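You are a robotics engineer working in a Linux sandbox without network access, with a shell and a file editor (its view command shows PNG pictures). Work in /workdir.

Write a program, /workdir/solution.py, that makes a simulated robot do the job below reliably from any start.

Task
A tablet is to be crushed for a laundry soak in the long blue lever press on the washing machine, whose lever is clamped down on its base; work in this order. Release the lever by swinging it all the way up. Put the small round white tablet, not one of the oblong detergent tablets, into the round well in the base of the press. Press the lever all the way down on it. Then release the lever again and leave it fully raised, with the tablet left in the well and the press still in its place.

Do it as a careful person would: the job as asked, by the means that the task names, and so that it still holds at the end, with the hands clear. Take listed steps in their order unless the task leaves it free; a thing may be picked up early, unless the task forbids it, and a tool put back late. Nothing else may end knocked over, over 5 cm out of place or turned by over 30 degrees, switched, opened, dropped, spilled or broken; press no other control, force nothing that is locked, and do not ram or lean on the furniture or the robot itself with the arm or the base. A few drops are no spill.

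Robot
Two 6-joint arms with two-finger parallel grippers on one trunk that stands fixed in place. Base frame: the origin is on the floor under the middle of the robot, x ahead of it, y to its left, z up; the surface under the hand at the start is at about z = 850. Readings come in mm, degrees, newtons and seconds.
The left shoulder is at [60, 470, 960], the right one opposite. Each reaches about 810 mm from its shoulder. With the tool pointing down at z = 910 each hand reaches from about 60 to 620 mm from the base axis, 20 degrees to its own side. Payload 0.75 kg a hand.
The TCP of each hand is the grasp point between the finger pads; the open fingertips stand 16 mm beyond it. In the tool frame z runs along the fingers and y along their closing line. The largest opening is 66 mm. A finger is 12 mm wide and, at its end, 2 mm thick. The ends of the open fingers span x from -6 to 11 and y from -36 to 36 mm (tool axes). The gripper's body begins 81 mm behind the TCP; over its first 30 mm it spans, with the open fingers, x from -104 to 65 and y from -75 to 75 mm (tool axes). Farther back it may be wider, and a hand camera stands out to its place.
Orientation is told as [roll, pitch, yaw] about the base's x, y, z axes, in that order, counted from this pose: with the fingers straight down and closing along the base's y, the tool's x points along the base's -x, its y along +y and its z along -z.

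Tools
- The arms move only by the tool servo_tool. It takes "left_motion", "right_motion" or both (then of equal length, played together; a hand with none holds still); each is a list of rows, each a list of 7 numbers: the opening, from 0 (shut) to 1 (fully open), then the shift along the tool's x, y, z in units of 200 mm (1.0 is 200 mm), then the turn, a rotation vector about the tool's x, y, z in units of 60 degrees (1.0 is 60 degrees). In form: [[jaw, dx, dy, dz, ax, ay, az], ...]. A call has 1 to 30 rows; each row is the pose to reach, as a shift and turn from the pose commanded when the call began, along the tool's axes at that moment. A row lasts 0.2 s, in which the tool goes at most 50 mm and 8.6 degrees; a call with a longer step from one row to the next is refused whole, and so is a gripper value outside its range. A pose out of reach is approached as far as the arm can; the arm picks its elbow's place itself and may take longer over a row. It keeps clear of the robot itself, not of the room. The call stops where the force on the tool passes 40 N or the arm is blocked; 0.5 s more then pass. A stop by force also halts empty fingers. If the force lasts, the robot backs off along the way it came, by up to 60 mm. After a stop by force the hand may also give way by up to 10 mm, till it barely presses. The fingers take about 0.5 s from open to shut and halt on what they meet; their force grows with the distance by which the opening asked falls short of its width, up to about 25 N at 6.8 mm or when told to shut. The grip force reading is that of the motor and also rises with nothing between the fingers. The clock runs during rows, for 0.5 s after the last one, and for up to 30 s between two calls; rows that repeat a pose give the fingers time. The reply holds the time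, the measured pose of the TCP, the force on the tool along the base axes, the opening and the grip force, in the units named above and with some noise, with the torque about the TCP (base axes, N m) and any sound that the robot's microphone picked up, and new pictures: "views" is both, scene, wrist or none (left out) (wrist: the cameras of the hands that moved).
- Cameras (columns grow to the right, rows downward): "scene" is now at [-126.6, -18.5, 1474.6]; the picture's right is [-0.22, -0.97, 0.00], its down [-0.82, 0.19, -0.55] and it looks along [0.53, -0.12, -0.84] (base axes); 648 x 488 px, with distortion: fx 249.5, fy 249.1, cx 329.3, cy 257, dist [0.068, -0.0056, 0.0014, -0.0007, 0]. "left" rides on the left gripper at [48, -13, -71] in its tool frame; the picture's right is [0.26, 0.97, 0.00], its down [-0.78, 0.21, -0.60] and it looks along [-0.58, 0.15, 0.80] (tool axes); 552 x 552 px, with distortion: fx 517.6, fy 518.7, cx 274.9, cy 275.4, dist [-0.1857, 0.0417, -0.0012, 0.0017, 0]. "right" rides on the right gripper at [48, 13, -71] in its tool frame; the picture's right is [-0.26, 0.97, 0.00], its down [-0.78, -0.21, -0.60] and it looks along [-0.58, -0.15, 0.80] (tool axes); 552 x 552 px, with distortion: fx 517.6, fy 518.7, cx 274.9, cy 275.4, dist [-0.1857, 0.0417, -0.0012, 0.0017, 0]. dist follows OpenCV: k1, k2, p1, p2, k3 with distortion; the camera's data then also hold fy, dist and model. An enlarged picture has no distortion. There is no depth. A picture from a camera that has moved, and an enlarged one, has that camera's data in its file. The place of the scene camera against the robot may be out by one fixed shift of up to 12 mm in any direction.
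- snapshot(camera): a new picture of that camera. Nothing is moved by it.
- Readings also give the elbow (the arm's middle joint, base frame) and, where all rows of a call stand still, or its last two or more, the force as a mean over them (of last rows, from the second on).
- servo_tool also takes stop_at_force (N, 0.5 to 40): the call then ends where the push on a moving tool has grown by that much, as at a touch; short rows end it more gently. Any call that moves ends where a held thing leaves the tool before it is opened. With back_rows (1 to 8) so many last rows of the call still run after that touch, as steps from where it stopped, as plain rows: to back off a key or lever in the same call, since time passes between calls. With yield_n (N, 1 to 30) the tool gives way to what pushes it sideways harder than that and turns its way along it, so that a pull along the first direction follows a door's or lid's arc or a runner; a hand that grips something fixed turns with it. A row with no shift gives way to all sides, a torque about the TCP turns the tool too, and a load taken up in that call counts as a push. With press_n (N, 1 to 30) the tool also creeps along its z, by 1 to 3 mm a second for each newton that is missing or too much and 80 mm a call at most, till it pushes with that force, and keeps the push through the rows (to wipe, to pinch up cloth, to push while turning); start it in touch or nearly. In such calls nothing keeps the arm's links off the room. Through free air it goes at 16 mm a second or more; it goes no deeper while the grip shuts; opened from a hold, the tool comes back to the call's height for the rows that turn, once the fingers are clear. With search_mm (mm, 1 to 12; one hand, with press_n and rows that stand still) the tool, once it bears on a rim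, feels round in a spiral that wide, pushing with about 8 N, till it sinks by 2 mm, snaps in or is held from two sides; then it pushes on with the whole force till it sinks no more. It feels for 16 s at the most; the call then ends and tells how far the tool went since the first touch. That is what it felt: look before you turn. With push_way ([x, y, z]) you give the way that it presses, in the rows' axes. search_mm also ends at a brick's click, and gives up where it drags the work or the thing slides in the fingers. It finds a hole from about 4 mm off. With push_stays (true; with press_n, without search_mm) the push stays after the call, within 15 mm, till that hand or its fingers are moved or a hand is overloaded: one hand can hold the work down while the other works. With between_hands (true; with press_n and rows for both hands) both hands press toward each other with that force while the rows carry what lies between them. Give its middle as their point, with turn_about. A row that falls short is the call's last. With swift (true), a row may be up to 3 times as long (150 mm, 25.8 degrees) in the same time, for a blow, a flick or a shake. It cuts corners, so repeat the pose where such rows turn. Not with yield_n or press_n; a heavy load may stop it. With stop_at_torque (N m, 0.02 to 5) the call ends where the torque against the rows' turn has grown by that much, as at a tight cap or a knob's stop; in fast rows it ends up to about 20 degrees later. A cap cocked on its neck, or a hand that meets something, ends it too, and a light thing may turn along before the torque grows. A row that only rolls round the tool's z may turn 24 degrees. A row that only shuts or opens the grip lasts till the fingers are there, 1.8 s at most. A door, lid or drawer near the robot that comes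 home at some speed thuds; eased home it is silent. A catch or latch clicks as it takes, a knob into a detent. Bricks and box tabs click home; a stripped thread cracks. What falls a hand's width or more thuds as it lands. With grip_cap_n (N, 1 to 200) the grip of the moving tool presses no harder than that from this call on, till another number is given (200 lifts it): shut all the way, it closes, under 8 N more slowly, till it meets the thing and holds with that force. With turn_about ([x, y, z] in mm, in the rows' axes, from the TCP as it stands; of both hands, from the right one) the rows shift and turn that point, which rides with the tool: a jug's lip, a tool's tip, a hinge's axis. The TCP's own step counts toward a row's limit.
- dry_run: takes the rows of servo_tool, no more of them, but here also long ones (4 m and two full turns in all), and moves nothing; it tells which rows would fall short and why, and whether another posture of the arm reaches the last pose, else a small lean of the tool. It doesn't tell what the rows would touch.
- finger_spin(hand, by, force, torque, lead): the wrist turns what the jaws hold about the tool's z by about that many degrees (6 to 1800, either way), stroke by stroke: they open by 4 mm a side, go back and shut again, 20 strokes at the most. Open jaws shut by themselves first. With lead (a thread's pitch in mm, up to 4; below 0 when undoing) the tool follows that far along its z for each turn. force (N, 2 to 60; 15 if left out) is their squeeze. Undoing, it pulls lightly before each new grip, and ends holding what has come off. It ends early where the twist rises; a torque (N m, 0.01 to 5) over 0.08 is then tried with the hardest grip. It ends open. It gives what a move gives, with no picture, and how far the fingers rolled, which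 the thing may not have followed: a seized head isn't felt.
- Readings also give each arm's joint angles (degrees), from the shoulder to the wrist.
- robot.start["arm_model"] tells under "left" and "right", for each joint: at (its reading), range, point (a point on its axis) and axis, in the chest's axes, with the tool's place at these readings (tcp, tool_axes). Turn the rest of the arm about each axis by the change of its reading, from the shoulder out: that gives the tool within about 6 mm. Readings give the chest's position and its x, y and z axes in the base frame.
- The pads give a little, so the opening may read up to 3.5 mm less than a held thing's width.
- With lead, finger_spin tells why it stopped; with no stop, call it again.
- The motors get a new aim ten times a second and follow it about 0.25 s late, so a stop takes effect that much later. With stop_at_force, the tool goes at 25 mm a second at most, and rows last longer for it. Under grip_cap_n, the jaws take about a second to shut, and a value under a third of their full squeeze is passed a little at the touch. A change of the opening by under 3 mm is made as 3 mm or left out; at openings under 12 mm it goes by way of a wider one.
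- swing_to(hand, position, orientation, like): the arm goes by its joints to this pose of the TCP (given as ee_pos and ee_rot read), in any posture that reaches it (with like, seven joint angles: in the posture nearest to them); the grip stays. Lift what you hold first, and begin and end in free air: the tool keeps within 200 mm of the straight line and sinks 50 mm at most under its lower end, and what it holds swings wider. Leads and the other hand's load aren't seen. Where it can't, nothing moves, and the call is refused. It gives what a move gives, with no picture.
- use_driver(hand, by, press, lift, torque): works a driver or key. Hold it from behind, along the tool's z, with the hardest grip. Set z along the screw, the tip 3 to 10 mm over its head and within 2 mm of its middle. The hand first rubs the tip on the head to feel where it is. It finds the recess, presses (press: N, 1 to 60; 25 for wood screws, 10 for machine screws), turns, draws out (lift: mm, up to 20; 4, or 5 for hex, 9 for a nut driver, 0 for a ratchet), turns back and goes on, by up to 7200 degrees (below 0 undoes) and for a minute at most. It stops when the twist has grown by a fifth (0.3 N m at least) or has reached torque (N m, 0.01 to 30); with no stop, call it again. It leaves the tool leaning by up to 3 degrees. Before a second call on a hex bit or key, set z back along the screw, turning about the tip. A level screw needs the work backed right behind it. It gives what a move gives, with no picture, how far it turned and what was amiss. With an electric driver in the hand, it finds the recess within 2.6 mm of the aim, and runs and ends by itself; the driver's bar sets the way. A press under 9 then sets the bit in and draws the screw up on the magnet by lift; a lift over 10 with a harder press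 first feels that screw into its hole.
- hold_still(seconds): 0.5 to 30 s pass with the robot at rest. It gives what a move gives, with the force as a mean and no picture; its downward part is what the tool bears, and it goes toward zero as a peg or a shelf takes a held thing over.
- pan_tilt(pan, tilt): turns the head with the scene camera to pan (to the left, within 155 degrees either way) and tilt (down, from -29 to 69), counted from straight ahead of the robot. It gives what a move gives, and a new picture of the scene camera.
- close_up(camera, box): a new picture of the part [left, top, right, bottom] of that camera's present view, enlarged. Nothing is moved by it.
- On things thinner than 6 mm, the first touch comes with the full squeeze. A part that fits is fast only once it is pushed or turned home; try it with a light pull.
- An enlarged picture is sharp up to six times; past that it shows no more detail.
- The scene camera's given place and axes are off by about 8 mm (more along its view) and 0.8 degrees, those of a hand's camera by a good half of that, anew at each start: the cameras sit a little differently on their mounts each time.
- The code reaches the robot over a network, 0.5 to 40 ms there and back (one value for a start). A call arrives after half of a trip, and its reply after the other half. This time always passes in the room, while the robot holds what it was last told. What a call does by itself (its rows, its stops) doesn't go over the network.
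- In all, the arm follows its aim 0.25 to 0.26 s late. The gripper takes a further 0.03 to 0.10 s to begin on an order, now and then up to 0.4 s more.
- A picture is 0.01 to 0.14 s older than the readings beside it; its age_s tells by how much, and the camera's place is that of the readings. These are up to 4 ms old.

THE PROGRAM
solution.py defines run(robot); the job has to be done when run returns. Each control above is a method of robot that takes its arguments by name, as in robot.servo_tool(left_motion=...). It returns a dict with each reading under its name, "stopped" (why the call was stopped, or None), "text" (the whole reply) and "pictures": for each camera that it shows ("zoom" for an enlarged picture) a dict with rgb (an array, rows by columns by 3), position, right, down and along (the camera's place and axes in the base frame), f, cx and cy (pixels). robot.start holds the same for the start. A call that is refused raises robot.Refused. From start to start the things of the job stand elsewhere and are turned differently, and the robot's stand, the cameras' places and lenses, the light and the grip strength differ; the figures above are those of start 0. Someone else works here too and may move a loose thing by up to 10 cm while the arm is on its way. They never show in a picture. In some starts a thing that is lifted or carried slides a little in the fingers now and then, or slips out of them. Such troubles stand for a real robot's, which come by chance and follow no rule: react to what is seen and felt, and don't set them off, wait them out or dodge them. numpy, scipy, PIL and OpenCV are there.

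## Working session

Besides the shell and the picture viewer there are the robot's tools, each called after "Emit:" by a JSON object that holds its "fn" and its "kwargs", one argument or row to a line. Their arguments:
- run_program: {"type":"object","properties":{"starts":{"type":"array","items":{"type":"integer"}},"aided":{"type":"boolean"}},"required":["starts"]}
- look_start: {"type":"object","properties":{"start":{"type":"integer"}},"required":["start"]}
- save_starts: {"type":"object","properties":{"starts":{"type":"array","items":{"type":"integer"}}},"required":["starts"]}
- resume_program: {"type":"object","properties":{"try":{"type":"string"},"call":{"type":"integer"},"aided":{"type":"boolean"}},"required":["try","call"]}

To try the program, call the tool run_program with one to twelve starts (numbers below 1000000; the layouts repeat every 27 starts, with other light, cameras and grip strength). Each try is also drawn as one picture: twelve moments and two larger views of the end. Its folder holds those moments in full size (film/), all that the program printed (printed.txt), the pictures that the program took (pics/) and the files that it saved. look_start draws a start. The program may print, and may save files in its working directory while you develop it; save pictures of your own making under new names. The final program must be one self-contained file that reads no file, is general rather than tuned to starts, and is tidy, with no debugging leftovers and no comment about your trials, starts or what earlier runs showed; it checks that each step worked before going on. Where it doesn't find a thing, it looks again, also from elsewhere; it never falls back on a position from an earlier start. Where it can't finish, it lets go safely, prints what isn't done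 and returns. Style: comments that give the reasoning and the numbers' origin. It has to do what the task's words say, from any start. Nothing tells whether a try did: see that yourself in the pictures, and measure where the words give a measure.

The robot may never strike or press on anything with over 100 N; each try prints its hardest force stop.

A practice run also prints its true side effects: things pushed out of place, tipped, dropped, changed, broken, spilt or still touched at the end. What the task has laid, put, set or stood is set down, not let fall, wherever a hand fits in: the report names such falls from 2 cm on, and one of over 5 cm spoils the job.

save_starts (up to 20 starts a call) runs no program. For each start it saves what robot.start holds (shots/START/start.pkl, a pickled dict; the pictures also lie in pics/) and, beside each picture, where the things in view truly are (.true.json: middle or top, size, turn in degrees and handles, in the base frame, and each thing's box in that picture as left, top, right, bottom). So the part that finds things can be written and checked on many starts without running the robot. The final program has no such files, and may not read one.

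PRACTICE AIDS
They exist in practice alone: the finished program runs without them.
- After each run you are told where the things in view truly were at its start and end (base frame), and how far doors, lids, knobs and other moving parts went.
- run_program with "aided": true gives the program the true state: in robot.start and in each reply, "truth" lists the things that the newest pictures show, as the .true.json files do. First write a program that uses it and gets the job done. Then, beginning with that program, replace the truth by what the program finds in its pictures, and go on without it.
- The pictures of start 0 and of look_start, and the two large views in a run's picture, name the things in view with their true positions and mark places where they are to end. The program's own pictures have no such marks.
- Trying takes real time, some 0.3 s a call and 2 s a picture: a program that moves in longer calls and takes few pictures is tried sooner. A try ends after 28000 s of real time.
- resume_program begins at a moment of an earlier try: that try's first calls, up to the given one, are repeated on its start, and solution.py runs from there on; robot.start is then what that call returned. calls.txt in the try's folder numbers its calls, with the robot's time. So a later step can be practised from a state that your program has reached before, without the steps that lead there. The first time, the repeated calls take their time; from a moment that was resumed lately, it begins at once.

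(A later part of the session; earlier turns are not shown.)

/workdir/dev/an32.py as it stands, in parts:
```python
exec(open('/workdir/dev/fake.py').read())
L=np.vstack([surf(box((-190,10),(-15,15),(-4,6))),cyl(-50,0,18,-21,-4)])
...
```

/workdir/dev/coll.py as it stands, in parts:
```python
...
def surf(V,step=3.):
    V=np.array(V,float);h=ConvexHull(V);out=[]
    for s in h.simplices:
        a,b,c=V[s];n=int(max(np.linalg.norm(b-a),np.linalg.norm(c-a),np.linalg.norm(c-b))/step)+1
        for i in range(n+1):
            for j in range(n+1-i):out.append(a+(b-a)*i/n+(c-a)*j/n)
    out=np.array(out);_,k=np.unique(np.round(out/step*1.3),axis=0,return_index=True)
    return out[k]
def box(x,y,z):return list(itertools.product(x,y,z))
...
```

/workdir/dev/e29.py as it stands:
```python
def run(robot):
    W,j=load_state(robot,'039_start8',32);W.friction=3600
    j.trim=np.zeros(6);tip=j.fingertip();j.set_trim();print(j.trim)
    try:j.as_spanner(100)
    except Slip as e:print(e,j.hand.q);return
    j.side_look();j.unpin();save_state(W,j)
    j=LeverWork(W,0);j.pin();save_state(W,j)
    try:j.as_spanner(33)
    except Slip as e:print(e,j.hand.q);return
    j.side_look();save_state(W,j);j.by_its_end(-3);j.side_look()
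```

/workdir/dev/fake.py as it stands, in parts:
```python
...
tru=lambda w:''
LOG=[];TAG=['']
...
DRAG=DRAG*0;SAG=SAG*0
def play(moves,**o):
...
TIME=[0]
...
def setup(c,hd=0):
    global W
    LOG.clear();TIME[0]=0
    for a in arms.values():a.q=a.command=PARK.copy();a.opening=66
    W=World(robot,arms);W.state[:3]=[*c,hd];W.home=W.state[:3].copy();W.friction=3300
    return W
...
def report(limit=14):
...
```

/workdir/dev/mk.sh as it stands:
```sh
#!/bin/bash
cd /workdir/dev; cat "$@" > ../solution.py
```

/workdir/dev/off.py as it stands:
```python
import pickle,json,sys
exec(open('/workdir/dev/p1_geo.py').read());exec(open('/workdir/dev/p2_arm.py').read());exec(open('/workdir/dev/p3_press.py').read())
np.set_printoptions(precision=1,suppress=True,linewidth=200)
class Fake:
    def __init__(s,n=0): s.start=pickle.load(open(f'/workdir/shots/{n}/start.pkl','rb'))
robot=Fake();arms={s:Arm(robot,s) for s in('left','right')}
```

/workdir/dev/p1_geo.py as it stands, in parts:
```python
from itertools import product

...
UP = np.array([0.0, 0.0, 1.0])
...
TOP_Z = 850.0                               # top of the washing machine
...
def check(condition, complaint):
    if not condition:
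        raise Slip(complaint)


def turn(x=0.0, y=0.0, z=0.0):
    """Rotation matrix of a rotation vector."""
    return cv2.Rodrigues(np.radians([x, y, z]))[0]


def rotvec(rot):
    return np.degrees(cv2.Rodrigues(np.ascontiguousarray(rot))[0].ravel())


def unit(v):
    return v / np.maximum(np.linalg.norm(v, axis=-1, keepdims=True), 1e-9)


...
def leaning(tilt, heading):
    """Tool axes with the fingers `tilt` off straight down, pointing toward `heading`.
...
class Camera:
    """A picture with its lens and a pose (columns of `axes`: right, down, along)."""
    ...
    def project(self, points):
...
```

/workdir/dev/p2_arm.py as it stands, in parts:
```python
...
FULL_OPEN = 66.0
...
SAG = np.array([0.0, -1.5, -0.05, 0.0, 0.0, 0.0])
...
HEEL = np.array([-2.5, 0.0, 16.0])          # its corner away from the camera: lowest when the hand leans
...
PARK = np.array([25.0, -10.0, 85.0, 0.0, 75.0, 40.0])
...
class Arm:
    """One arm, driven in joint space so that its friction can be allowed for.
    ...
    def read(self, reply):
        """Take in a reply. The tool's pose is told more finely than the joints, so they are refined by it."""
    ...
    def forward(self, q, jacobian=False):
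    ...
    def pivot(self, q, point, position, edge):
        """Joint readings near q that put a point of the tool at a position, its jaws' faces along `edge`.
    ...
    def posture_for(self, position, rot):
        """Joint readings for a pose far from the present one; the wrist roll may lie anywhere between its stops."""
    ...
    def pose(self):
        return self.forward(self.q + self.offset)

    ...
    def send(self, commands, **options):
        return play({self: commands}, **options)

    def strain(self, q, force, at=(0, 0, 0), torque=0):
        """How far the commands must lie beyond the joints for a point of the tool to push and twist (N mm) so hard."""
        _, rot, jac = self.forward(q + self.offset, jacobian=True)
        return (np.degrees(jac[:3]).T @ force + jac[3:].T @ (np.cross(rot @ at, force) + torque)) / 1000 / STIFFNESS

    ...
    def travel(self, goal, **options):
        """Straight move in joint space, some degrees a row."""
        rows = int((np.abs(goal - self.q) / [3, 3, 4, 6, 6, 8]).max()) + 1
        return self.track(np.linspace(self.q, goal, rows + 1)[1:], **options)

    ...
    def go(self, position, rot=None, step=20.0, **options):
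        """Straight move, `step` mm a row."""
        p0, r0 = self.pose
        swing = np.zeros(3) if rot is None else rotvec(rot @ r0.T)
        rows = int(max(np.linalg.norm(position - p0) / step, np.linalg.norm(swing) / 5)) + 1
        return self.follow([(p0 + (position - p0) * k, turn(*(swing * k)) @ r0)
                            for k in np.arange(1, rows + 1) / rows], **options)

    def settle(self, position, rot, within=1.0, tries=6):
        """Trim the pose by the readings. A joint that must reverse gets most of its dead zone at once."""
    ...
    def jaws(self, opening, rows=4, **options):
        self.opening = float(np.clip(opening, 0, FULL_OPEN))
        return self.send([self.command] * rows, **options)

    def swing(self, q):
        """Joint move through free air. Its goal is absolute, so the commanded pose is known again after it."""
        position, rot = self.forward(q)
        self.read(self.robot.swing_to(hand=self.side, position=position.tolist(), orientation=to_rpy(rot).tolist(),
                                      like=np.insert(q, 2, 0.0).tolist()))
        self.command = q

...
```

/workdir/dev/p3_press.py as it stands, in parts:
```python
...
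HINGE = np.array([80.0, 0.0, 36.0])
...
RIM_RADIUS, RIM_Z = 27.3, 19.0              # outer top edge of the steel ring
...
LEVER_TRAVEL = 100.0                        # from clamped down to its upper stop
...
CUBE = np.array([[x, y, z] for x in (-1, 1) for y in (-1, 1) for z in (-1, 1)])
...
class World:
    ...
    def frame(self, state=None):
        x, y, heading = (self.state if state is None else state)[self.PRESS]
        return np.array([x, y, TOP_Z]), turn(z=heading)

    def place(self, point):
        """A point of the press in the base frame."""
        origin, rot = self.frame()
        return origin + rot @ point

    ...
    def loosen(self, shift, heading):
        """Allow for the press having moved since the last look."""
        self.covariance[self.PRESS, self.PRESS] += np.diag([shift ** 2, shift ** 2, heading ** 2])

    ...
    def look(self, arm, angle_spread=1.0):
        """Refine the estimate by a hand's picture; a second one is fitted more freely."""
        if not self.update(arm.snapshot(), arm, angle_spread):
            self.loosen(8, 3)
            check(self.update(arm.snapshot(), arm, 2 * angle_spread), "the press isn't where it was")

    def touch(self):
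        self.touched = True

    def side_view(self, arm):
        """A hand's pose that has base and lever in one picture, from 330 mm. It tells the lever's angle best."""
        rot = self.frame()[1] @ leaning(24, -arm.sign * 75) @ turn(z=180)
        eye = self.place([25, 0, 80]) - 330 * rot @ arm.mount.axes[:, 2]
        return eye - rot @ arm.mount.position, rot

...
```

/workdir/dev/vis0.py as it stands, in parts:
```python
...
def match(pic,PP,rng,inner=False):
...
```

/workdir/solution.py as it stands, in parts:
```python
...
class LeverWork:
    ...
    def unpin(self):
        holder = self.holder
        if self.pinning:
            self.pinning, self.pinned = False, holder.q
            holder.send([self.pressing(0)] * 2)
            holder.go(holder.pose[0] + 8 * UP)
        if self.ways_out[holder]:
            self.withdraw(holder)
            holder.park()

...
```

```bash
cd /workdir/dev; cp p4_lever.py p4_spanner.py; sed -n 60,150p p4_pinch.py | grep -n "def recentre" -A28; cat > p4_lever.py <<'EOF'


# ------------------------------------------------------------------ the lever
# The press weighs 4 N and stands loose on a slippery top, and its hinge takes
# 2 to 4 N m. So the left hand pins the base while one open finger of the right
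# hand pushes the lever's end round. Once the lever is steep, that push is more
# than a fingertip's friction holds, so the left hand then also hooks the base.

BASE_TOP = 11.0
# Newtons with which the base is pinned between strokes and during them:
# friction shows in the force reading, and the robot stops a call at 40.
RESTING, PINNING = 12.0, 28.0
TABLE_SHARE = 4.0                           # newtons of the push that the machine's top takes
# Where the left hand holds (x, y), how it is turned (tilt, heading, roll), its
# opening, and what share of its downward force it may push back with.
Hold = namedtuple("Hold", "x y tilt heading roll opening grip")
BESIDE_LEVER = Hold(-62, 13, 49, -105, 90, 0, 0.4)          # to raise a low lever: one tip, far from the hinge
IN_WELL = Hold(-18, 1, 40, -90, 0, FULL_OPEN, 0.6)          # a steep one: one tip on the base, one behind the well's wall
AT_CHEEK = Hold(53, 27, 43, -70, 0, 0, 0.6)                 # to lower it: in the gap between ring and cheek
STEEP = 60.0                                # from this angle on, the ram leaves room for a finger in the well
LEVER_LENGTH, LEVER_MIDDLE, LEVER_HALF = 190.0, 1.0, 5.2    # its mid-plane lies 1 mm over the hinge
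END_RADIUS = 177.0                          # where the fingertip meets it
WRIST = np.array([0, 0, -200.0])            # where the wrist's axes meet, in tool axes
FROM_FRONT = np.array([[0, 0, 1.0], [-1, 0, 0], [0, -1, 0]])    # level, one finger over the other, camera to the right
# The fingertip that works the lever: the lower one from the front, the far one from the side.
WORKING_TIP = {1: np.array([2.7, FULL_OPEN / 2, 16]), -1: HEEL + [0, FULL_OPEN / 2, 0]}


class LeverWork:
    """One spell of work on the lever, from coming in to backing out."""

    def __init__(self, world, goal):
        self.world, self.goal = world, goal
        self.way = 1 if goal > 0 else -1
        self.hand, self.holder = world.arms["right"], world.arms["left"]
        self.tip = WORKING_TIP[self.way]
        self.hold, self.pinning, self.trim = None, False, np.zeros(6)
        self.ways_out = {self.hand: [], self.holder: []}    # the poses by which each hand came in

    # The holding hand.

    def hold_pose(self, back=0.0, up=0.0):
        hold = self.hold
        rot = self.world.frame()[1] @ leaning(hold.tilt, hold.heading) @ turn(z=hold.roll)
        return self.world.place([hold.x, hold.y, BASE_TOP + up]) - rot @ (HEEL + [0, 0, back]), rot

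    def fingertip(self):
        position, rot = self.holder.pose
        return position + rot @ HEEL

    def pressing(self, newtons, against=np.zeros(3)):
        """The command with which the holding hand stays put, presses down this hard, and meets a push on the press."""
        level = against * [1, 1, 0]
        back = -unit(level) * np.clip(np.linalg.norm(level) - TABLE_SHARE, 0, self.hold.grip * newtons)
        # Of two open fingertips, the one far from the hinge does more against tipping: it gets up to four fifths.
        at = HEEL + [0, 0.3 * self.hold.opening * np.interp(newtons, [RESTING, PINNING], [0, 1]), 0]
        return self.pinned + SAG + self.trim + self.holder.strain(self.pinned, back - newtons * UP, at)

    def set_trim(self):
        """Friction in shoulder and elbow slants the force reading, which would reach the robot's limit sooner."""
        holder, self.trim = self.holder, np.zeros(6)
        for _ in range(2):
            self.pinned = holder.q
            holder.send([self.pressing(RESTING)] * 2)
        print('rest',holder.force,end='')
        self.pinned = holder.q
        self.trim = holder.strain(holder.q, holder.force - RESTING * UP, WRIST) * [0, 1, 1, 0, 0, 0]

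    def pin(self, hold):
        world, holder, self.hold = self.world, self.holder, hold
        position, rot = self.hold_pose(back=80)
        self.ways_out[holder] = [position + [0, 80, 60], position]
        holder.opening = FULL_OPEN          # shut, the fingers fill the picture
        check(holder.travel(holder.posture_for(self.ways_out[holder][0], rot)), "the way to the base is blocked")
        for back in (80, 42):
            check(holder.go(*self.hold_pose(back)), "the way to the base is blocked")
            world.look(holder)
        world.touch()
        holder.jaws(hold.opening, rows=2)
        self.pinning = True
        clear = 6 if hold is BESIDE_LEVER else RIM_Z - BASE_TOP + 4
        check(holder.go(*self.hold_pose(up=clear), step=10), "the way to the base is blocked")
        holder.settle(*self.hold_pose(up=clear), within=1.2)
        check(holder.go(*self.hold_pose(up=-2), step=4), "the base was met too early")
        self.set_trim()
        print(' pin',(self.fingertip()-world.frame()[0])@world.frame()[1],rotvec(self.hold_pose()[1].T@holder.pose[1]))
        check(abs(self.fingertip()[2] - TOP_Z - BASE_TOP) < 6, "the fingertip isn't on the base")

    def unpin(self):
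        holder = self.holder
        if self.pinning:
            self.pinning, self.pinned = False, holder.q
            holder.send([self.pressing(0)] * 2)
            holder.go(holder.pose[0] + (8 if self.hold is BESIDE_LEVER else 14) * UP)
        self.withdraw(holder)

    # The working hand.

    def withdraw(self, arm):
        while self.ways_out[arm]:
            arm.go(self.ways_out[arm].pop())

    def contact(self, angle, rot, gap=0.0):
        """Where the fingertip is with the lever at this angle; off its face, if the lever's end rests on the finger."""
        if self.way > 0:
            slope = np.degrees(np.arcsin(-rot[2, 2]))
            gap += (LEVER_LENGTH - END_RADIUS) * np.tan(np.radians(max(slope - angle, 0)))
        aside = 3.0 * (self.way < 0)
        return self.world.place(HINGE + turn(y=angle) @ [-END_RADIUS, aside, LEVER_MIDDLE - self.way * (LEVER_HALF + gap)])

    def stance(self, back=0.0):
        """The working hand's pose before a stroke, or so far back from it."""
        world, angle = self.world, self.world.angle
        if self.way > 0:                    # close to the robot, a flatter hand would meet the robot's own table
            dip = np.interp(angle, [0, STEEP], [np.interp(world.state[0], [385, 430], [34, 24]), DIP2])
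            rot = world.frame()[1] @ turn(y=dip) @ FROM_FRONT
        else:
            rot = world.frame()[1] @ leaning(np.interp(angle, [0, LEVER_TRAVEL], [35, TILT2]), HEAD2)
        gap = 4.0 if self.way > 0 else 7.0
        return self.contact(angle, rot, gap) - rot @ (self.tip + [0, 0, back]) + 0.4 * max(back - 25, 0) * UP, rot

    def come_in(self):
        """Bring the hand along its fingers to the lever, looking at the press on the way."""
        world, hand = self.world, self.hand
        self.ways_out[hand] = [self.stance(100)[0]]
        check(hand.travel(hand.posture_for(*self.stance(100))), "the way to the lever is blocked")
        world.look(hand, angle_spread=3)
        check(hand.go(*self.stance(40)), "the way to the lever is blocked")
        world.look(hand, angle_spread=2)
        check(hand.go(*self.stance(25)), "the way to the lever is blocked")
        self.ways_out[hand].append(hand.pose[0])
        check(hand.go(*self.stance(), step=10), "the fingers met the lever")
        hand.settle(*self.stance(), within=1.5, tries=3)

    def push(self, angle):
        """The force that moves the lever at this angle, slanted within the fingertip's friction to spare the hold."""
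        if self.way > 0:
            inward = np.interp(angle, [0, 30, 70, 95], [0.25, -0.25, -0.3, 0.2])
        else:
            inward = np.interp(angle, [0, 30], [0, 0.35])
        return self.world.frame()[1] @ turn(y=angle) @ [inward, 0, self.way] * self.world.friction / END_RADIUS

    def stroke(self, aim):
        """One call: take up the force, move the lever to `aim`, ease off. The other hand pins the base to match."""
        world, hand, holder = self.world, self.hand, self.holder
        steps = int(abs(aim - world.angle) / 4.5) + 1
        angles = np.r_[world.angle, world.angle, np.linspace(world.angle, aim, steps + 1), aim, aim, aim]
        loads = np.r_[0.2, 0.6, np.ones(steps + 2), 0.4, 0]
        level = world.frame()[1][:, 1] if self.way > 0 else UP
        self.pinned, tip = holder.q, self.fingertip()
        q, lag, commands, holds = hand.q, np.clip(hand.command - hand.q - SAG, -DRAG, DRAG), [], []
        for angle, load in zip(angles, loads):
            rot = hand.forward(q + hand.offset)[1]
            ahead = hand.pivot(q, self.tip, self.contact(angle, rot, gap=4 * (load == 0)), level)
            lag, q = np.clip(lag + 10 * (ahead - q), -DRAG, DRAG) * [1, 0, 0, 1, 1, 1], ahead
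            push = load * self.push(angle)
            commands.append(q + SAG + lag + hand.strain(q, push, self.tip))
            holds.append(self.pressing(min(RESTING + 3 * np.linalg.norm(push), PINNING), push))
        undisturbed = play({hand: commands, holder: holds})
        moved = self.fingertip() - tip
        world.state[:2] += moved[:2]        # the press goes with the fingertip
        print(f'{world.angle:.0f}>{aim:.0f} f{world.friction:.0f} H{moved} d{hand.q-q}',tru(world))
        world.angle = np.clip(aim, 0, LEVER_TRAVEL)
        world.loosen(5, 2)
        check(undisturbed, "a stroke was stopped")
        check(np.linalg.norm(moved) < 15 and abs(moved[2]) < 5, "the hold on the base gave way")

    def leave(self):
        """Draw the fingers away from the lever."""
        position, rot = self.hand.pose
        self.ways_out[self.hand] = [position - 90 * rot[:, 2] + 30 * UP, position - 35 * rot[:, 2]]
        self.withdraw(self.hand)

    def side_look(self):
        world, hand = self.world, self.hand
        hand.opening = FULL_OPEN
        check(hand.travel(hand.posture_for(*world.side_view(hand))), "the way to the lever is blocked")
        world.look(hand, angle_spread=5)
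        print(f'side view {world.angle:.1f} {world.state[:3]-world.home}')
DIP2,TILT2,HEAD2=10,90,90
EOF
sed -i 's/^from itertools import product/from collections import namedtuple\nfrom itertools import product/' p1_geo.py
cat > t_plan.py <<'EOF'
exec(open('/workdir/dev/fake.py').read())
import io,contextlib
def wrap(name):
    f=getattr(LeverWork,name)
    def g(s,*a,**k):
        old=TAG[0];TAG[0]=(old+'.' if old else '')+name[:7]+('+' if s.way>0 else '-')*(not old)
        try:return f(s,*a,**k)
        finally:TAG[0]=old
    setattr(LeverWork,name,g)
for n in('pin','unpin','come_in','stroke','leave','side_look','withdraw'):wrap(n)
def job(c):
    W=setup(c);msg='';tr=[]
    def st(j,a):
        j.stroke(a);z=j.hand.pose[1][:,2];tr.append(f'{a}:h{np.degrees(np.arctan2(z[1],z[0])):.0f},d{np.degrees(np.arcsin(-z[2])):.0f}')
    try:
      with contextlib.redirect_stdout(io.StringIO()):
        j=LeverWork(W,100);j.side_look();j.pin(BESIDE_LEVER);j.come_in();st(j,30);st(j,60);j.unpin();j.pin(IN_WELL);st(j,82);st(j,104);j.leave();j.unpin();j.side_look()
        j=LeverWork(W,0);j.pin(AT_CHEEK);j.come_in();st(j,80);st(j,58);st(j,30);st(j,-3);j.leave();j.unpin();j.side_look()
    except Slip as e:msg=f'SLIP {e} {LOG[-1][0]}'
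    return f'{c} t={TIME[0]:.0f} {msg} {tr}\n'+''.join(f'    {k} {v}\n' for k,v in report().items())
from multiprocessing import Pool
for o in Pool(2).map(job,[(383,0),(400,-50),(490,3),(401,50),(462,50),(475,-50)]):print(o,end='')
EOF
python3 t_plan.py
```

```text
54:    def recentre(self):
55-        """The base creeps under the fingertip in a stroke. Slide it back to its place, if it is 5 mm off."""
56-        world, holder = self.world, self.holder
57-        way = np.r_[(world.home - world.state[World.PRESS])[:2], 0]
58-        if np.linalg.norm(way) < 5:
59-            return
60-        way, tip = unit(way) * min(np.linalg.norm(way), 25), self.fingertip()
61-        goal = holder.joints_for(holder.pose[0] + way, holder.pose[1])[0]
62-        lag = SAG + np.clip(4 * (goal - holder.q), -DRAG, DRAG)
63-        force = -11 * UP + SLIDING * (11 + WEIGHT) * unit(way)
64-        commands = np.linspace(holder.q, goal, 3 + int(np.linalg.norm(way) / 5))[1:] + lag + holder.strain(goal, force, HEEL)
65-        undisturbed = holder.send([*commands, commands[-1]])
66-        holder.send([holder.q + SAG + holder.strain(holder.q, -RESTING * UP, HEEL)] * 2)
67-        world.state[:2] += (self.fingertip() - tip)[:2]
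68-        world.loosen(3, 1)
69-        print('  drag',way[:2],(self.fingertip() - tip),tru(world))
70-        check(undisturbed, "the press wouldn't slide")
71-        self.face_lever()
72-
73-    def pinch(self):
74-        hand, pose = self.hand, self.lever_pose(self.tilts()[0])
75-        hand.opening, self.gripping = 46, True              # 8 mm either side of the lever
76-        check(hand.go(*pose, step=10), "the fingers met the lever")
77-        hand.settle(*pose, within=1.2)
78-        hand.jaws(0)
79-        check(25 < hand.width < 35, "the lever isn't between the fingers")
80-
81-    def let_go(self):
82-        hand = self.hand
(383, 0) t=129  ['30:h-1,d4', '60:h1,d-13', '82:h6,d-20', '104:h16,d-20', '80:h107,d-1', '58:h122,d4', '30:h136,d20', '-3:h146,d53']
    ('stroke+', 'hands') (1, 'rail')
    ('unpin+', 'hands') (12, 'fing1')
    ('pin+', 'hands') (8, 'rail')
    ('pin+', 'l-lever') (5, 'cam')
    ('pin+', 'l-cheek') (2, 'fing-1')
    ('stroke+', 'l-cheek') (2, 'fing-1')
    ('leave+.withdra', 'hands') (1, 'rail')
    ('unpin+', 'l-cheek') (2, 'fing-1')
    ('pin-', 'l-top') (11, 'brk')
    ('pin-', 'l-cheek') (5, 'fing-1')
    ('stroke-', 'l-cheek') (5, 'fing-1')
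    ('stroke-', 'l-top') (11, 'brk')
    ('unpin-', 'l-cheek') (5, 'fing-1')
    ('unpin-', 'l-top') (11, 'brk')
(400, -50) t=128  ['30:h-1,d2', '60:h2,d-16', '82:h9,d-22', '104:h23,d-22', '80:h107,d-1', '58:h122,d4', '30:h138,d20', '-3:h153,d53']
    ('stroke+', 'hands') (1, 'rail')
    ('unpin+', 'hands') (12, 'fing1')
    ('pin+', 'hands') (6, 'rail')
    ('pin+', 'l-lever') (5, 'cam')
    ('pin+', 'l-cheek') (2, 'fing-1')
    ('stroke+', 'l-cheek') (2, 'fing-1')
    ('leave+.withdra', 'hands') (9, 'rail')
    ('unpin+', 'l-cheek') (2, 'fing-1')
    ('pin-', 'l-top') (11, 'brk')
    ('pin-', 'l-cheek') (5, 'fing-1')
    ('stroke-', 'l-cheek') (5, 'fing-1')
    ('stroke-', 'l-top') (11, 'brk')
    ('unpin-', 'l-cheek') (5, 'fing-1')
    ('unpin-', 'l-top') (11, 'brk')
(490, 3) t=59 SLIP the lever is out of reach stroke+ ['30:h-1,d-3', '60:h6,d-21', '82:h19,d-27']
    ('stroke+', 'hands') (3, 'rail')
    ('pin+', 'l-lever') (5, 'cam')
    ('pin+', 'hands') (3, 'rail')
    ('pin+', 'l-cheek') (2, 'fing-1')
    ('stroke+', 'l-cheek') (2, 'fing-1')
(401, 50) t=130  ['30:h-1,d2', '60:h2,d-16', '82:h7,d-22', '104:h17,d-22', '80:h107,d-1', '58:h122,d4', '30:h135,d20', '-3:h142,d53']
    ('stroke+', 'hands') (0, 'rail')
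    ('unpin+', 'hands') (12, 'fing1')
    ('unpin+.withdra', 'hands') (10, 'brk')
    ('pin+', 'hands') (6, 'rail')
    ('pin+', 'l-lever') (5, 'cam')
    ('pin+', 'l-cheek') (2, 'fing-1')
    ('stroke+', 'l-cheek') (2, 'fing-1')
    ('leave+.withdra', 'hands') (1, 'rail')
    ('unpin+', 'l-cheek') (2, 'fing-1')
    ('pin-', 'l-top') (11, 'brk')
    ('pin-', 'l-cheek') (5, 'fing-1')
    ('stroke-', 'l-cheek') (5, 'fing-1')
    ('stroke-', 'l-top') (11, 'brk')
    ('unpin-', 'l-cheek') (5, 'fing-1')
    ('unpin-', 'l-top') (11, 'brk')
(462, 50) t=118 SLIP the right hand can't reach [388.  -1. 973.] leave-.withdra ['30:h-1,d-3', '60:h4,d-21', '82:h14,d-27', '104:h33,d-27', '80:h107,d-1', '58:h122,d4', '30:h136,d20', '-3:h147,d53']
    ('stroke+', 'hands') (1, 'rail')
    ('unpin+', 'hands') (13, 'fing1')
    ('pin+', 'hands') (1, 'rail')
    ('pin+', 'l-lever') (5, 'cam')
    ('pin+', 'l-cheek') (2, 'fing-1')
    ('stroke+', 'l-cheek') (2, 'fing-1')
    ('leave+.withdra', 'r-lever') (13, 'fing1')
    ('leave+.withdra', 'hands') (6, 'brk')
    ('unpin+', 'l-cheek') (2, 'fing-1')
    ('pin-', 'l-top') (11, 'brk')
    ('pin-', 'l-cheek') (5, 'fing-1')
    ('stroke-', 'l-cheek') (5, 'fing-1')
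    ('stroke-', 'l-top') (11, 'brk')
(475, -50) t=60 SLIP the lever is out of reach stroke+ ['30:h-1,d-3', '60:h6,d-21', '82:h21,d-27']
    ('stroke+', 'hands') (3, 'rail')
    ('pin+', 'l-lever') (5, 'cam')
    ('pin+', 'hands') (3, 'rail')
    ('pin+', 'l-cheek') (2, 'fing-1')
    ('stroke+', 'l-cheek') (2, 'fing-1')
```

```bash
cd /workdir/dev; python3 - <<'EOF'
s=open('p4_lever.py').read()
s=s.replace('''# The fingertip that works the lever: the lower one from the front, the far one from the side.
WORKING_TIP = {1: np.array([2.7, FULL_OPEN / 2, 16]), -1: HEEL + [0, FULL_OPEN / 2, 0]}
''','''# The corner of a fingertip that works the lever. With a low lever it is the
# lower finger, from the front; else the hand is at the side with its jaws
# level, and pushes with the near finger or pulls with the far one.
TIPS = {BESIDE_LEVER: (2.7, 33, 16), IN_WELL: (7, -33, 16), AT_CHEEK: (-2.5, 33, 16)}
''')
s=s.replace('''        self.tip = WORKING_TIP[self.way]
''','')
s=s.replace('''        world, holder, self.hold = self.world, self.holder, hold
''','''        world, holder = self.world, self.holder
        self.hold, self.tip = hold, np.array(TIPS[hold], float)
''')
s=s.replace('''        if self.way > 0:
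            slope = np''','''        if self.hold is BESIDE_LEVER:
            slope = np''')
s=s.replace("aside = 3.0 * (self.way < 0)","aside = 0.0 if self.hold is BESIDE_LEVER else 3.0")
a=s.index("        if self.way > 0:                    # close to the robot");b=s.index("        return self.contact(angle, rot, gap) - rot")
s=s[:a]+'''        if self.hold is BESIDE_LEVER:       # close to the robot, a flatter hand would meet the robot's own table
            rot = turn(y=np.interp(world.state[0], [385, 430], [34, DIP1]) - 0.5 * angle) @ FROM_FRONT
        elif self.hold is IN_WELL:
            rot = leaning(TILT2, np.interp(angle, [STEEP, LEVER_TRAVEL], HEAD2))
        else:
            rot = leaning(np.interp(angle, [0, 60, LEVER_TRAVEL], [45, 85, 92]), 90)
        rot, gap = world.frame()[1] @ rot, 4.0 if self.hold is BESIDE_LEVER else 8.0
'''+s[b:]
s=s.replace("level = world.frame()[1][:, 1] if self.way > 0 else UP","level = world.frame()[1][:, 1] if self.hold is BESIDE_LEVER else UP")
s=s.replace("DIP2,TILT2,HEAD2=10,90,90","DIP1,TILT2,HEAD2=30,95,[88,65]")
s=s.replace("        self.ways_out[self.hand] = [position - 90 * rot[:, 2] + 30 * UP, position - 35 * rot[:, 2]]\n","""        if self.world.angle < 20:
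            self.ways_out[self.hand] = [position + 40 * UP]
        else:
            self.ways_out[self.hand] = [position - 80 * rot[:, 2] + 30 * UP, position - 35 * rot[:, 2]]
""")
open('p4_lever.py','w').write(s)
s=open('t_plan.py').read()
s=s.replace("st(j,60);j.unpin();j.pin(IN_WELL);","st(j,60);j.leave();j.side_look();j.unpin();j.pin(IN_WELL);j.come_in();")
s=s.replace("name[:7]+('+' if s.way>0 else '-')*(not old)","name[:7]+({BESIDE_LEVER:'A',IN_WELL:'W',AT_CHEEK:'C',None:''}[a[0] if name=='pin' else s.hold])*(not old)")
s=s.replace("for k,v in report().items())","for k,v in report().items() if not(k[1]=='l-cheek' and 'fing' in v[1] or k[1]=='l-top' and v[0]>9))")
open('t_plan.py','w').write(s)
EOF
python3 t_plan.py
```

```text
(383, 0) t=83 SLIP the lever is out of reach strokeW ['30:h-1,d4', '60:h1,d-13', '82:h68,d-12']
    ('strokeA', 'hands') (10, 'rail')
    ('pinW', 'l-lever') (5, 'cam')
(400, -50) t=82 SLIP the lever is out of reach strokeW ['30:h-1,d4', '60:h2,d-14', '82:h68,d-12']
    ('strokeA', 'hands') (11, 'rail')
    ('pinW', 'l-lever') (5, 'cam')
(490, 3) t=81 SLIP the lever is out of reach strokeW ['30:h-2,d2', '60:h4,d-16', '82:h69,d-12']
    ('pinW', 'l-lever') (5, 'cam')
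(401, 50) t=83 SLIP the lever is out of reach strokeW ['30:h-1,d3', '60:h1,d-14', '82:h68,d-12']
    ('strokeA', 'hands') (10, 'rail')
    ('pinW', 'l-lever') (5, 'cam')
(462, 50) t=83 SLIP the lever is out of reach strokeW ['30:h-2,d2', '60:h3,d-16', '82:h68,d-12']
    ('strokeA', 'hands') (12, 'rail')
    ('pinW', 'l-lever') (5, 'cam')
(475, -50) t=82 SLIP the lever is out of reach strokeW ['30:h-2,d2', '60:h4,d-16', '82:h69,d-12']
    ('pinW', 'l-lever') (5, 'cam')
```

```bash
cd /workdir/dev; cat > an33.py <<'EOF'
exec(open('/workdir/dev/fake.py').read())
P=hand(1,66,2.5);pts=np.vstack(list(P.values()));names=np.concatenate([[n]*len(v) for n,v in P.items()])
body=~np.char.startswith(names,'tip')&~np.char.startswith(names,'fing')
L2=cKDTree(np.vstack([surf(box((-190,10),(-15,15),(-4,6)),1.5),surf([(-50+18*np.cos(t),18*np.sin(t),z) for t in a_ for z in(-21,-4)],1.5)]))
for roll,t,hd in((0,40,90),(0,44,90),(0,44,100),(180,40,90),(180,45,90),(180,48,90),(180,50,90),(180,48,80),(180,48,100)):
    R=leaning(t,-hd)@turn(z=roll);far=np.array([-2.5 if roll==0 else 8,-33 if roll==0 else 33,16])
    s=''
    for th in(35,40,45,50,55,60,65):
      dd=[]
      for up in(0,12):
        X=np.array([15,1,11+up])+(pts-far)@R.T
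        d=L2.query((X-HINGE)@turn(y=th),distance_upper_bound=40)[0];dd.append((d.min(),names[d.argmin()]))
      s+=f' {th}:{dd[0][0]:.0f}/{dd[1][0]:.0f}{dd[1][1][:2]}'
    X=np.array([15,1,11])+(pts-far)@R.T
    print(roll,t,hd,s,f'top {X[body,2].min():.0f} at {X[body][X[body,2].argmin()].round()}')
W=setup((490,3))
for c in[(383,0),(400,-50),(490,3),(401,50),(462,50),(475,-50)]:
    a=arms['left'];R=leaning(48,-90)@turn(z=180)
    print(c,a.posture_for(np.array([c[0]-18,c[1],875]),R).round(),a.posture_for(np.array([c[0]-62,c[1]+13,875]),leaning(49,-105)@turn(z=90)).round())
EOF
python3 an33.py
```

```text
0 40 90  35:0/0fi 40:0/0fi 45:0/0ca 50:0/0fi 55:0/0ca 60:0/0fi 65:1/1fi top 21 at [  4. 159.  21.]
0 44 90  35:0/0fi 40:0/0fi 45:0/0ca 50:0/0fi 55:0/0fi 60:2/1fi 65:4/3fi top 10 at [  4. 159.  10.]
0 44 100  35:0/0fi 40:0/0fi 45:0/0fi 50:0/0fi 55:0/0fi 60:0/0fi 65:0/0fi top 10 at [ 32. 159.  10.]
180 40 90  35:0/0fi 40:0/0fi 45:0/0fi 50:0/0fi 55:0/0br 60:0/0br 65:0/0br top 37 at [-44.  97.  37.]
180 45 90  35:0/0fi 40:0/0fi 45:0/0fi 50:0/0br 55:0/0fi 60:0/0br 65:0/0br top 29 at [-44.  99.  29.]
180 48 90  35:0/0fi 40:0/0fi 45:0/0fi 50:0/0br 55:0/0br 60:0/0br 65:0/0br top 24 at [-43. 100.  24.]
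180 50 90  35:0/0fi 40:0/0fi 45:0/0fi 50:0/0br 55:0/0br 60:0/0br 65:3/0br top 20 at [-41. 100.  20.]
180 48 80  35:0/0fi 40:0/0fi 45:0/0br 50:0/0br 55:0/0br 60:0/0br 65:2/0br top 24 at [-59.  89.  24.]
180 48 100  35:0/0fi 40:0/0fi 45:0/0fi 50:0/0br 55:0/0br 60:0/0br 65:0/0br top 24 at [-24. 109.  24.]
(383, 0) [ 47.  30.  96.  67.  34. -96.] [ 46.  29.  99.  67.  45. -17.]
(400, -50) [ 49.  38.  82.  58.  35. -83.] [49. 37. 85. 62. 45. -7.]
(490, 3) [ 38.  43.  72.  55.  46. -86.] [37. 42. 76. 57. 56. -9.]
(401, 50) [  40.   27.  102.   69.   37. -103.] [ 39.  26. 105.  67.  48. -23.]
(462, 50) [ 35.  35.  89.  62.  43. -97.] [ 35.  33.  92.  61.  54. -18.]
(475, -50) [ 43.  48.  63.  51.  45. -77.] [43. 46. 67. 55. 55. -1.]
```

```bash
cd /workdir; ls runs/039_start8/ runs/039_start8/pics | head -60; ls runs/ | tail -20
```

```text
runs/039_start8/:
calls.txt
film
film.png
fit_01_scene.png
fit_02_right.png
fit_03_left.png
fit_04_left.png
fit_05_right.png
fit_06_right.png
fit_07_right.png
fit_08_right.png
fit_09_right.png
look_01.pkl
look_02.pkl
look_03.pkl
look_04.pkl
look_05.pkl
look_06.pkl
look_07.pkl
look_08.pkl
look_09.pkl
pics
printed.txt
solution.py
state_19.pkl
state_32.pkl

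runs/039_start8/pics:
000_left.json
000_left.png
000_right.json
000_right.png
000_scene.json
000_scene.png
002_left.json
002_left.png
004_right.json
004_right.png
005_scene.json
005_scene.png
006_zoom.json
006_zoom.png
007_zoom.json
007_zoom.png
009_right.json
009_right.png
013_left.json
013_left.png
015_left.json
015_left.png
025_right.json
025_right.png
027_right.json
027_right.png
033_scene.json
033_scene.png
038_right.json
038_right.png
042_right.json
031_start6
032_start1
033_start1
033_start2
034_start2
035_start2
036_start2
037_start24
037_start8
038_start8
039_start8
040_start8
041_start8
042_start8
043_start8
044_start8
045_start8
046_start8
047_start8
048_start8
```

```bash
cd /workdir/dev; cat > e31.py <<'EOF'
def run(robot):
    arms={s:Arm(robot,s) for s in('left','right')};L,R=arms['left'],arms['right']
    R.swing(PARK)
    ov=robot.pan_tilt(pan=0,tilt=35)['pictures']['scene'];cam=Camera(ov)
    p=np.array([300,60,1130.]);view=unit(p-cam.position)
    z=unit(np.array([0.1,-1,0])-view*(view@[0.1,-1,0]))
    for k,roll in enumerate((0,90,180)):
        x=-view;rot=np.column_stack([x,np.cross(z,x),z])@turn(z=roll)
        L.swing(L.posture_for(p+40*z,rot));L.send([L.command]*2)
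        P,Rr=L.pose
        px=cam.project(P+(CUBE*[100,90,90]+[0,0,-65])@Rr.T)
        pic=robot.close_up(camera='scene',box=[int(v) for v in np.r_[px.min(0),px.max(0)]])['pictures']['zoom']
        pickle.dump((pic,P,Rr),open(f'g{k}.pkl','wb'))
EOF
./mk.sh p1_geo.py p2_arm.py p3_press.py p4_lever.py dbg.py e31.py
```

```text
(no output)
```

Emit:
{"fn": "run_program", "kwargs": {
  "starts": [8],
  "aided": true
}}

```text
start 8: the program crashed; ended at 10 s after 8 calls; force stops 0; side effects: none; picture: runs/049_start8/film.png
truly, at the start (base frame, mm): crusher lever middle [487.0, 3.0, 885.0], turned to 0.0 degrees (shut -100.0, open 0.0); tablet middle [480.0, -117.0, 879.0], turned 90.0 degrees; pill crusher top [520.0, 3.0, 863.0], turned -90.0 degrees; gall soap bar middle [480.0, -117.0, 863.0], turned 90.0 degrees; button middle [500.0, 103.0, 852.0], turned 90.0 degrees; pill crusher middle [490.0, 3.0, 872.0], turned -90.0 degrees; washing machine program dial middle [349.0, -115.0, 776.0], turned to -0.0 degrees (shut 0.0, open 315.0); washing machine soap drawer middle [440.0, 66.0, 770.0], slid to 0.0 (shut 0.0, open 200.0); tumble dryer start button middle [337.0, 255.0, 760.0], slid to -0.0 (shut 0.0, open 2.0); washing machine power button middle [357.0, -270.0, 760.0], slid to -0.0 (shut 0.0, open 2.0)
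truly, at the end (base frame, mm): crusher lever middle [487.0, 3.0, 885.0], turned to 0.0 degrees (shut -100.0, open 0.0); tablet middle [480.0, -117.0, 879.0], turned 90.0 degrees; pill crusher top [520.0, 3.0, 863.0], turned -90.0 degrees; pill crusher middle [490.0, 3.0, 872.0], turned -90.0 degrees; sponge middle [550.0, -330.0, 866.0]; gall soap bar middle [480.0, -117.0, 863.0], turned 90.0 degrees; button middle [500.0, 103.0, 852.0], turned 90.0 degrees; washing machine program dial middle [349.0, -115.0, 776.0], turned to -0.0 degrees (shut 0.0, open 315.0); washing machine soap drawer middle [440.0, 66.0, 770.0], slid to 0.0 (shut 0.0, open 200.0); tumble dryer start button middle [337.0, 255.0, 760.0], slid to -0.0 (shut 0.0, open 2.0); dosing cup middle [650.0, 143.0, 880.0], turned 90.0 degrees; spray bottle trigger middle [857.0, -261.0, 1075.0], turned to -0.0 degrees (shut 0.0, open 20.0); bottle cap middle [750.0, 23.0, 1063.0], turned -90.0 degrees; detergent tablet middle [749.0, -227.0, 861.0], turned 102.0 degrees
truly, parts that move: crusher lever turns from -100 (shut) to 0 (open) degrees: 0 at the start, 0 to 0 on the way, 0 at the end; washing machine program dial turns from 0 (shut) to 315 (open) degrees: -0 at the start, -0 to -0 on the way, -0 at the end; washing machine soap drawer slides from 0 (shut) to 200 (open) mm: 0 at the start, 0 to 0 on the way, 0 at the end; tumble dryer start button slides from 0 (shut) to 2 (open) mm: -0 at the start, -0 to -0 on the way, -0 at the end; washing machine power button slides from 0 (shut) to 2 (open) mm: -0 at the start, -0 to -0 on the way, -0 at the end; washing machine start button slides from 0 (shut) to 2 (open) mm: -0 at the start, -0 to -0 on the way, -0 at the end; spray bottle trigger turns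 from 0 (shut) to 20 (open) degrees: -0 at the start, -0 to -0 on the way, -0 at the end
Traceback (most recent call last):
  File "solution.py", line 957, in run
    L.swing(L.posture_for(p+40*z,rot));L.send([L.command]*2)
            ~~~~~~~~~~~~~^^^^^^^^^^^^
  File "solution.py", line 268, in posture_for
    check(miss < 6, f"the {self.side} hand can't reach {np.round(position)}")
    ~~~~~^^^^^^^^^^^^^^^^^^^^^^^^^^^^^^^^^^^^^^^^^^^^^^^^^^^^^^^^^^^^^^^^^^^^
  File "solution.py", line 27, in check
    raise Slip(complaint)
<run_path>.Slip: the left hand can't reach [ 305.   20. 1129.]
```

```bash
cd /workdir/dev; cat > an34.py <<'EOF'
exec(open('/workdir/dev/coll.py').read())
from PIL import Image
for k in(0,1):
    pic,P,R=pickle.load(open(f'/workdir/runs/049_start8/g{k}.pkl','rb'));cam=Camera(pic);im=pic['rgb'].copy()
    im=(255*(im/255.)**.6).astype(np.uint8);raw=im.copy()
    for s in(1,-1):
        for b in(box((-2.5,8),(0,2),(16,))+box((-6,12),(0,6.7),(-2,)),box((-6,12),(0,6.7),(-2,))+box((-30,30),(0,28),(-55,-81))):
            V=(np.array(b,float)+[0,33,0])*[1,s,1];px=cam.project(P+V@R.T)
            cv2.polylines(im,[cv2.convexHull(px.astype(np.int32))],True,(255,0,0),1)
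    Image.fromarray(np.hstack([raw,im])).save(f'/tmp/g{k}.png');print(im.shape)
EOF
python3 an34.py; cd ..; python3 mont.py /tmp/m.png 1 1500 /tmp/g0.png /tmp/g1.png; python3 -c "
from PIL import Image;print(Image.open('/tmp/m.png').size)"; cat mont.py
```

```text
(488, 648, 3)
(488, 648, 3)
(1500, 1128)
import sys
from PIL import Image, ImageDraw
def mont(files,out,cols=3,size=None):
    ims=[Image.open(f).convert('RGB') for f in files]
    if size: ims=[i.resize((size,int(size*i.height/i.width)),Image.LANCZOS) for i in ims]
    w=max(i.width for i in ims);h=max(i.height for i in ims)
    rows=(len(ims)+cols-1)//cols
    M=Image.new('RGB',(w*min(cols,len(ims)),h*rows))
    for k,i in enumerate(ims):
        ImageDraw.Draw(i).text((3,3),'/'.join(files[k].split('/')[-3::2]),fill=(255,0,0))
        M.paste(i,(w*(k%cols),h*(k//cols)))
    M.save(out)
if __name__=='__main__':
    mont(sys.argv[4:],sys.argv[1],int(sys.argv[2]),int(sys.argv[3]) or None)
```

View /tmp/g0.png

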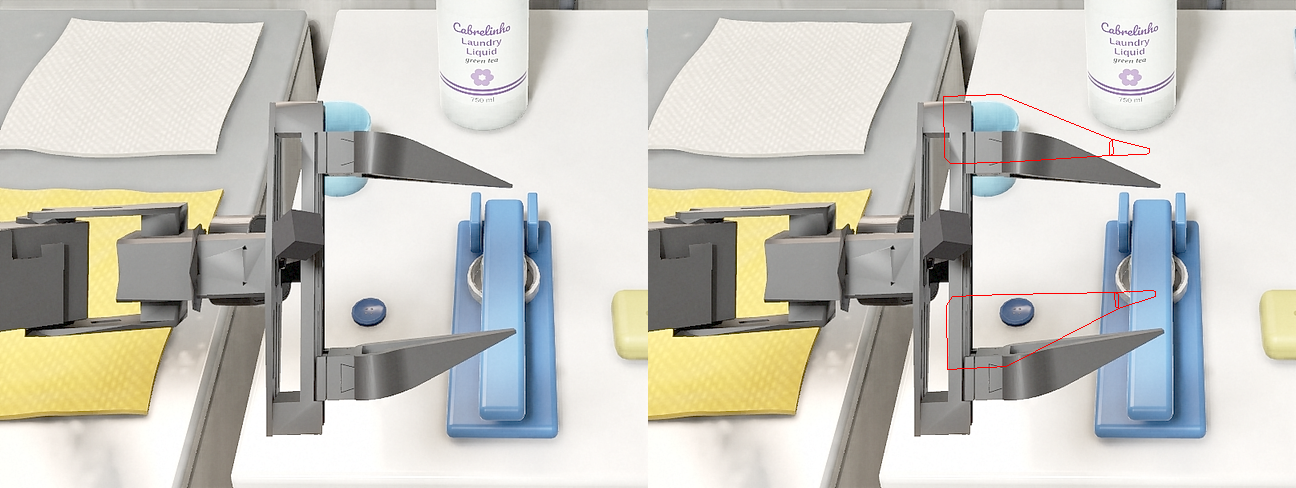

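View /tmp/g1.png

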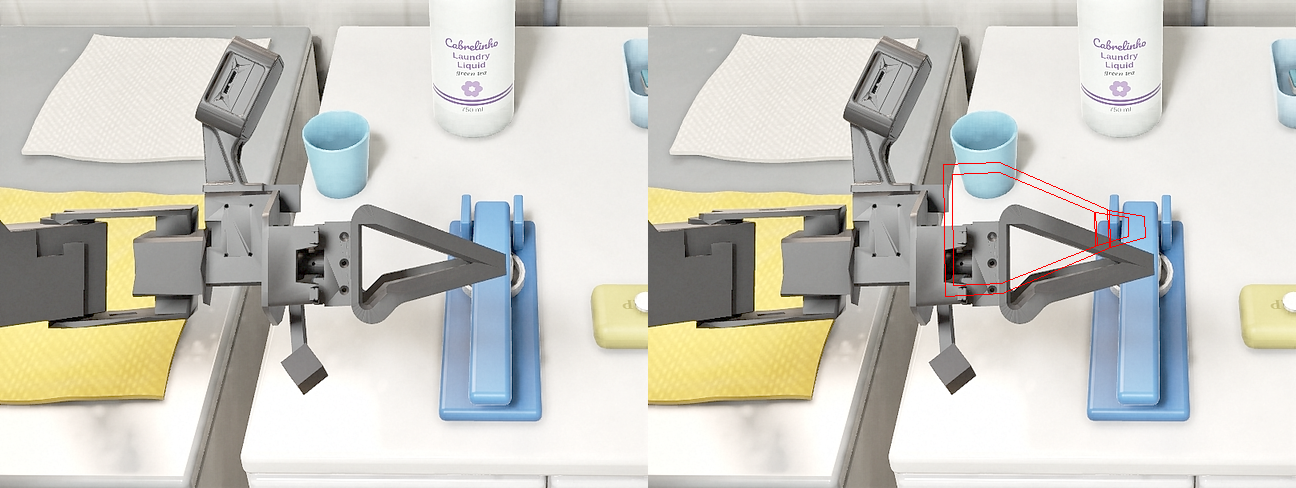

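```bash
cd /workdir/dev; sed -i 's/box((-30,30),(0,28),(-55,-81))/box((-27,29),(0,25),(-48,-60))+box((-20,20),(0,25),(-81,))/' coll.py; cat > an33.py <<'EOF'
exec(open('/workdir/dev/fake.py').read())
P=hand(1,66,2.5);pts=np.vstack(list(P.values()));names=np.concatenate([[n]*len(v) for n,v in P.items()])
body=~np.char.startswith(names,'tip')&~np.char.startswith(names,'fing')
L2=cKDTree(np.vstack([surf(box((-190,10),(-15,15),(-4,6)),1.5),surf([(-50+18*np.cos(t),18*np.sin(t),z) for t in a_ for z in(-21,-4)],1.5)]))
for roll,t,hd,y in((0,40,90,1),(0,44,90,1),(0,44,80,6),(0,44,75,8),(0,44,70,10),(0,42,70,10),(0,44,65,12),(0,44,60,13)):
    R=leaning(t,-hd)@turn(z=roll);far=np.array([-2.5,-33,16]);x=30-np.sqrt(15**2-y*y*.56)
    s=''
    for th in(45,50,55,60,65,70):
      dd=[]
      for up in(0,12):
        X=np.array([x,y,11+up])+(pts-far)@R.T
        d=L2.query((X-HINGE)@turn(y=th),distance_upper_bound=40)[0];dd.append((d.min(),names[d.argmin()]))
      s+=f' {th}:{dd[0][0]:.0f}/{dd[1][0]:.0f}{dd[1][1][:2]}'
    X=np.array([x,y,11])+(pts-far)@R.T
    print(roll,t,hd,y,s,f'top {X[body,2].min():.0f} at {X[body][X[body,2].argmin()].round()} near {np.array([x,y,11])+R@[0,66,0]}')
EOF
python3 an33.py
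```

```text
0 40 90 1  45:0/0ca 50:0/0fi 55:0/0ca 60:0/0fi 65:1/0fi 70:2/3fi top 21 at [  4. 159.  21.] near [-51.   1.  11.]
0 44 90 1  45:0/0ca 50:0/0fi 55:0/0fi 60:1/1fi 65:3/3fi 70:6/5fi top 10 at [  4. 159.  10.] near [-51.   1.  11.]
0 44 80 6  45:0/0ca 50:1/0ca 55:7/2ca 60:9/7fi 65:12/10fi 70:14/13fi top 10 at [-23. 160.  10.] near [-49.3  -5.5  11. ]
0 44 75 8  45:0/0ca 50:0/0ca 55:8/2ca 60:12/10fi 65:15/13fi 70:18/16fi top 10 at [-35. 158.  10.] near [-47.5  -9.1  11. ]
0 44 70 10  45:0/0ca 50:1/0ca 55:9/2ca 60:16/12ca 65:18/15fi 70:21/18fi top 10 at [-47. 155.  10.] near [-45.  -12.6  11. ]
0 42 70 10  45:0/0ca 50:0/0ca 55:6/1ca 60:14/10ca 65:16/14fi 70:19/17fi top 15 at [-47. 155.  15.] near [-45.  -12.6  11. ]
0 44 65 12  45:0/0ca 50:1/0ca 55:9/3ca 60:18/12ca 65:21/17fi 70:24/21fi top 10 at [-59. 151.  10.] near [-41.8 -15.9  11. ]
0 44 60 13  45:0/0ca 50:1/0ca 55:9/3ca 60:18/12ca 65:23/19fi 70:26/23fi top 10 at [-70. 144.  10.] near [-38.6 -20.   11. ]
```

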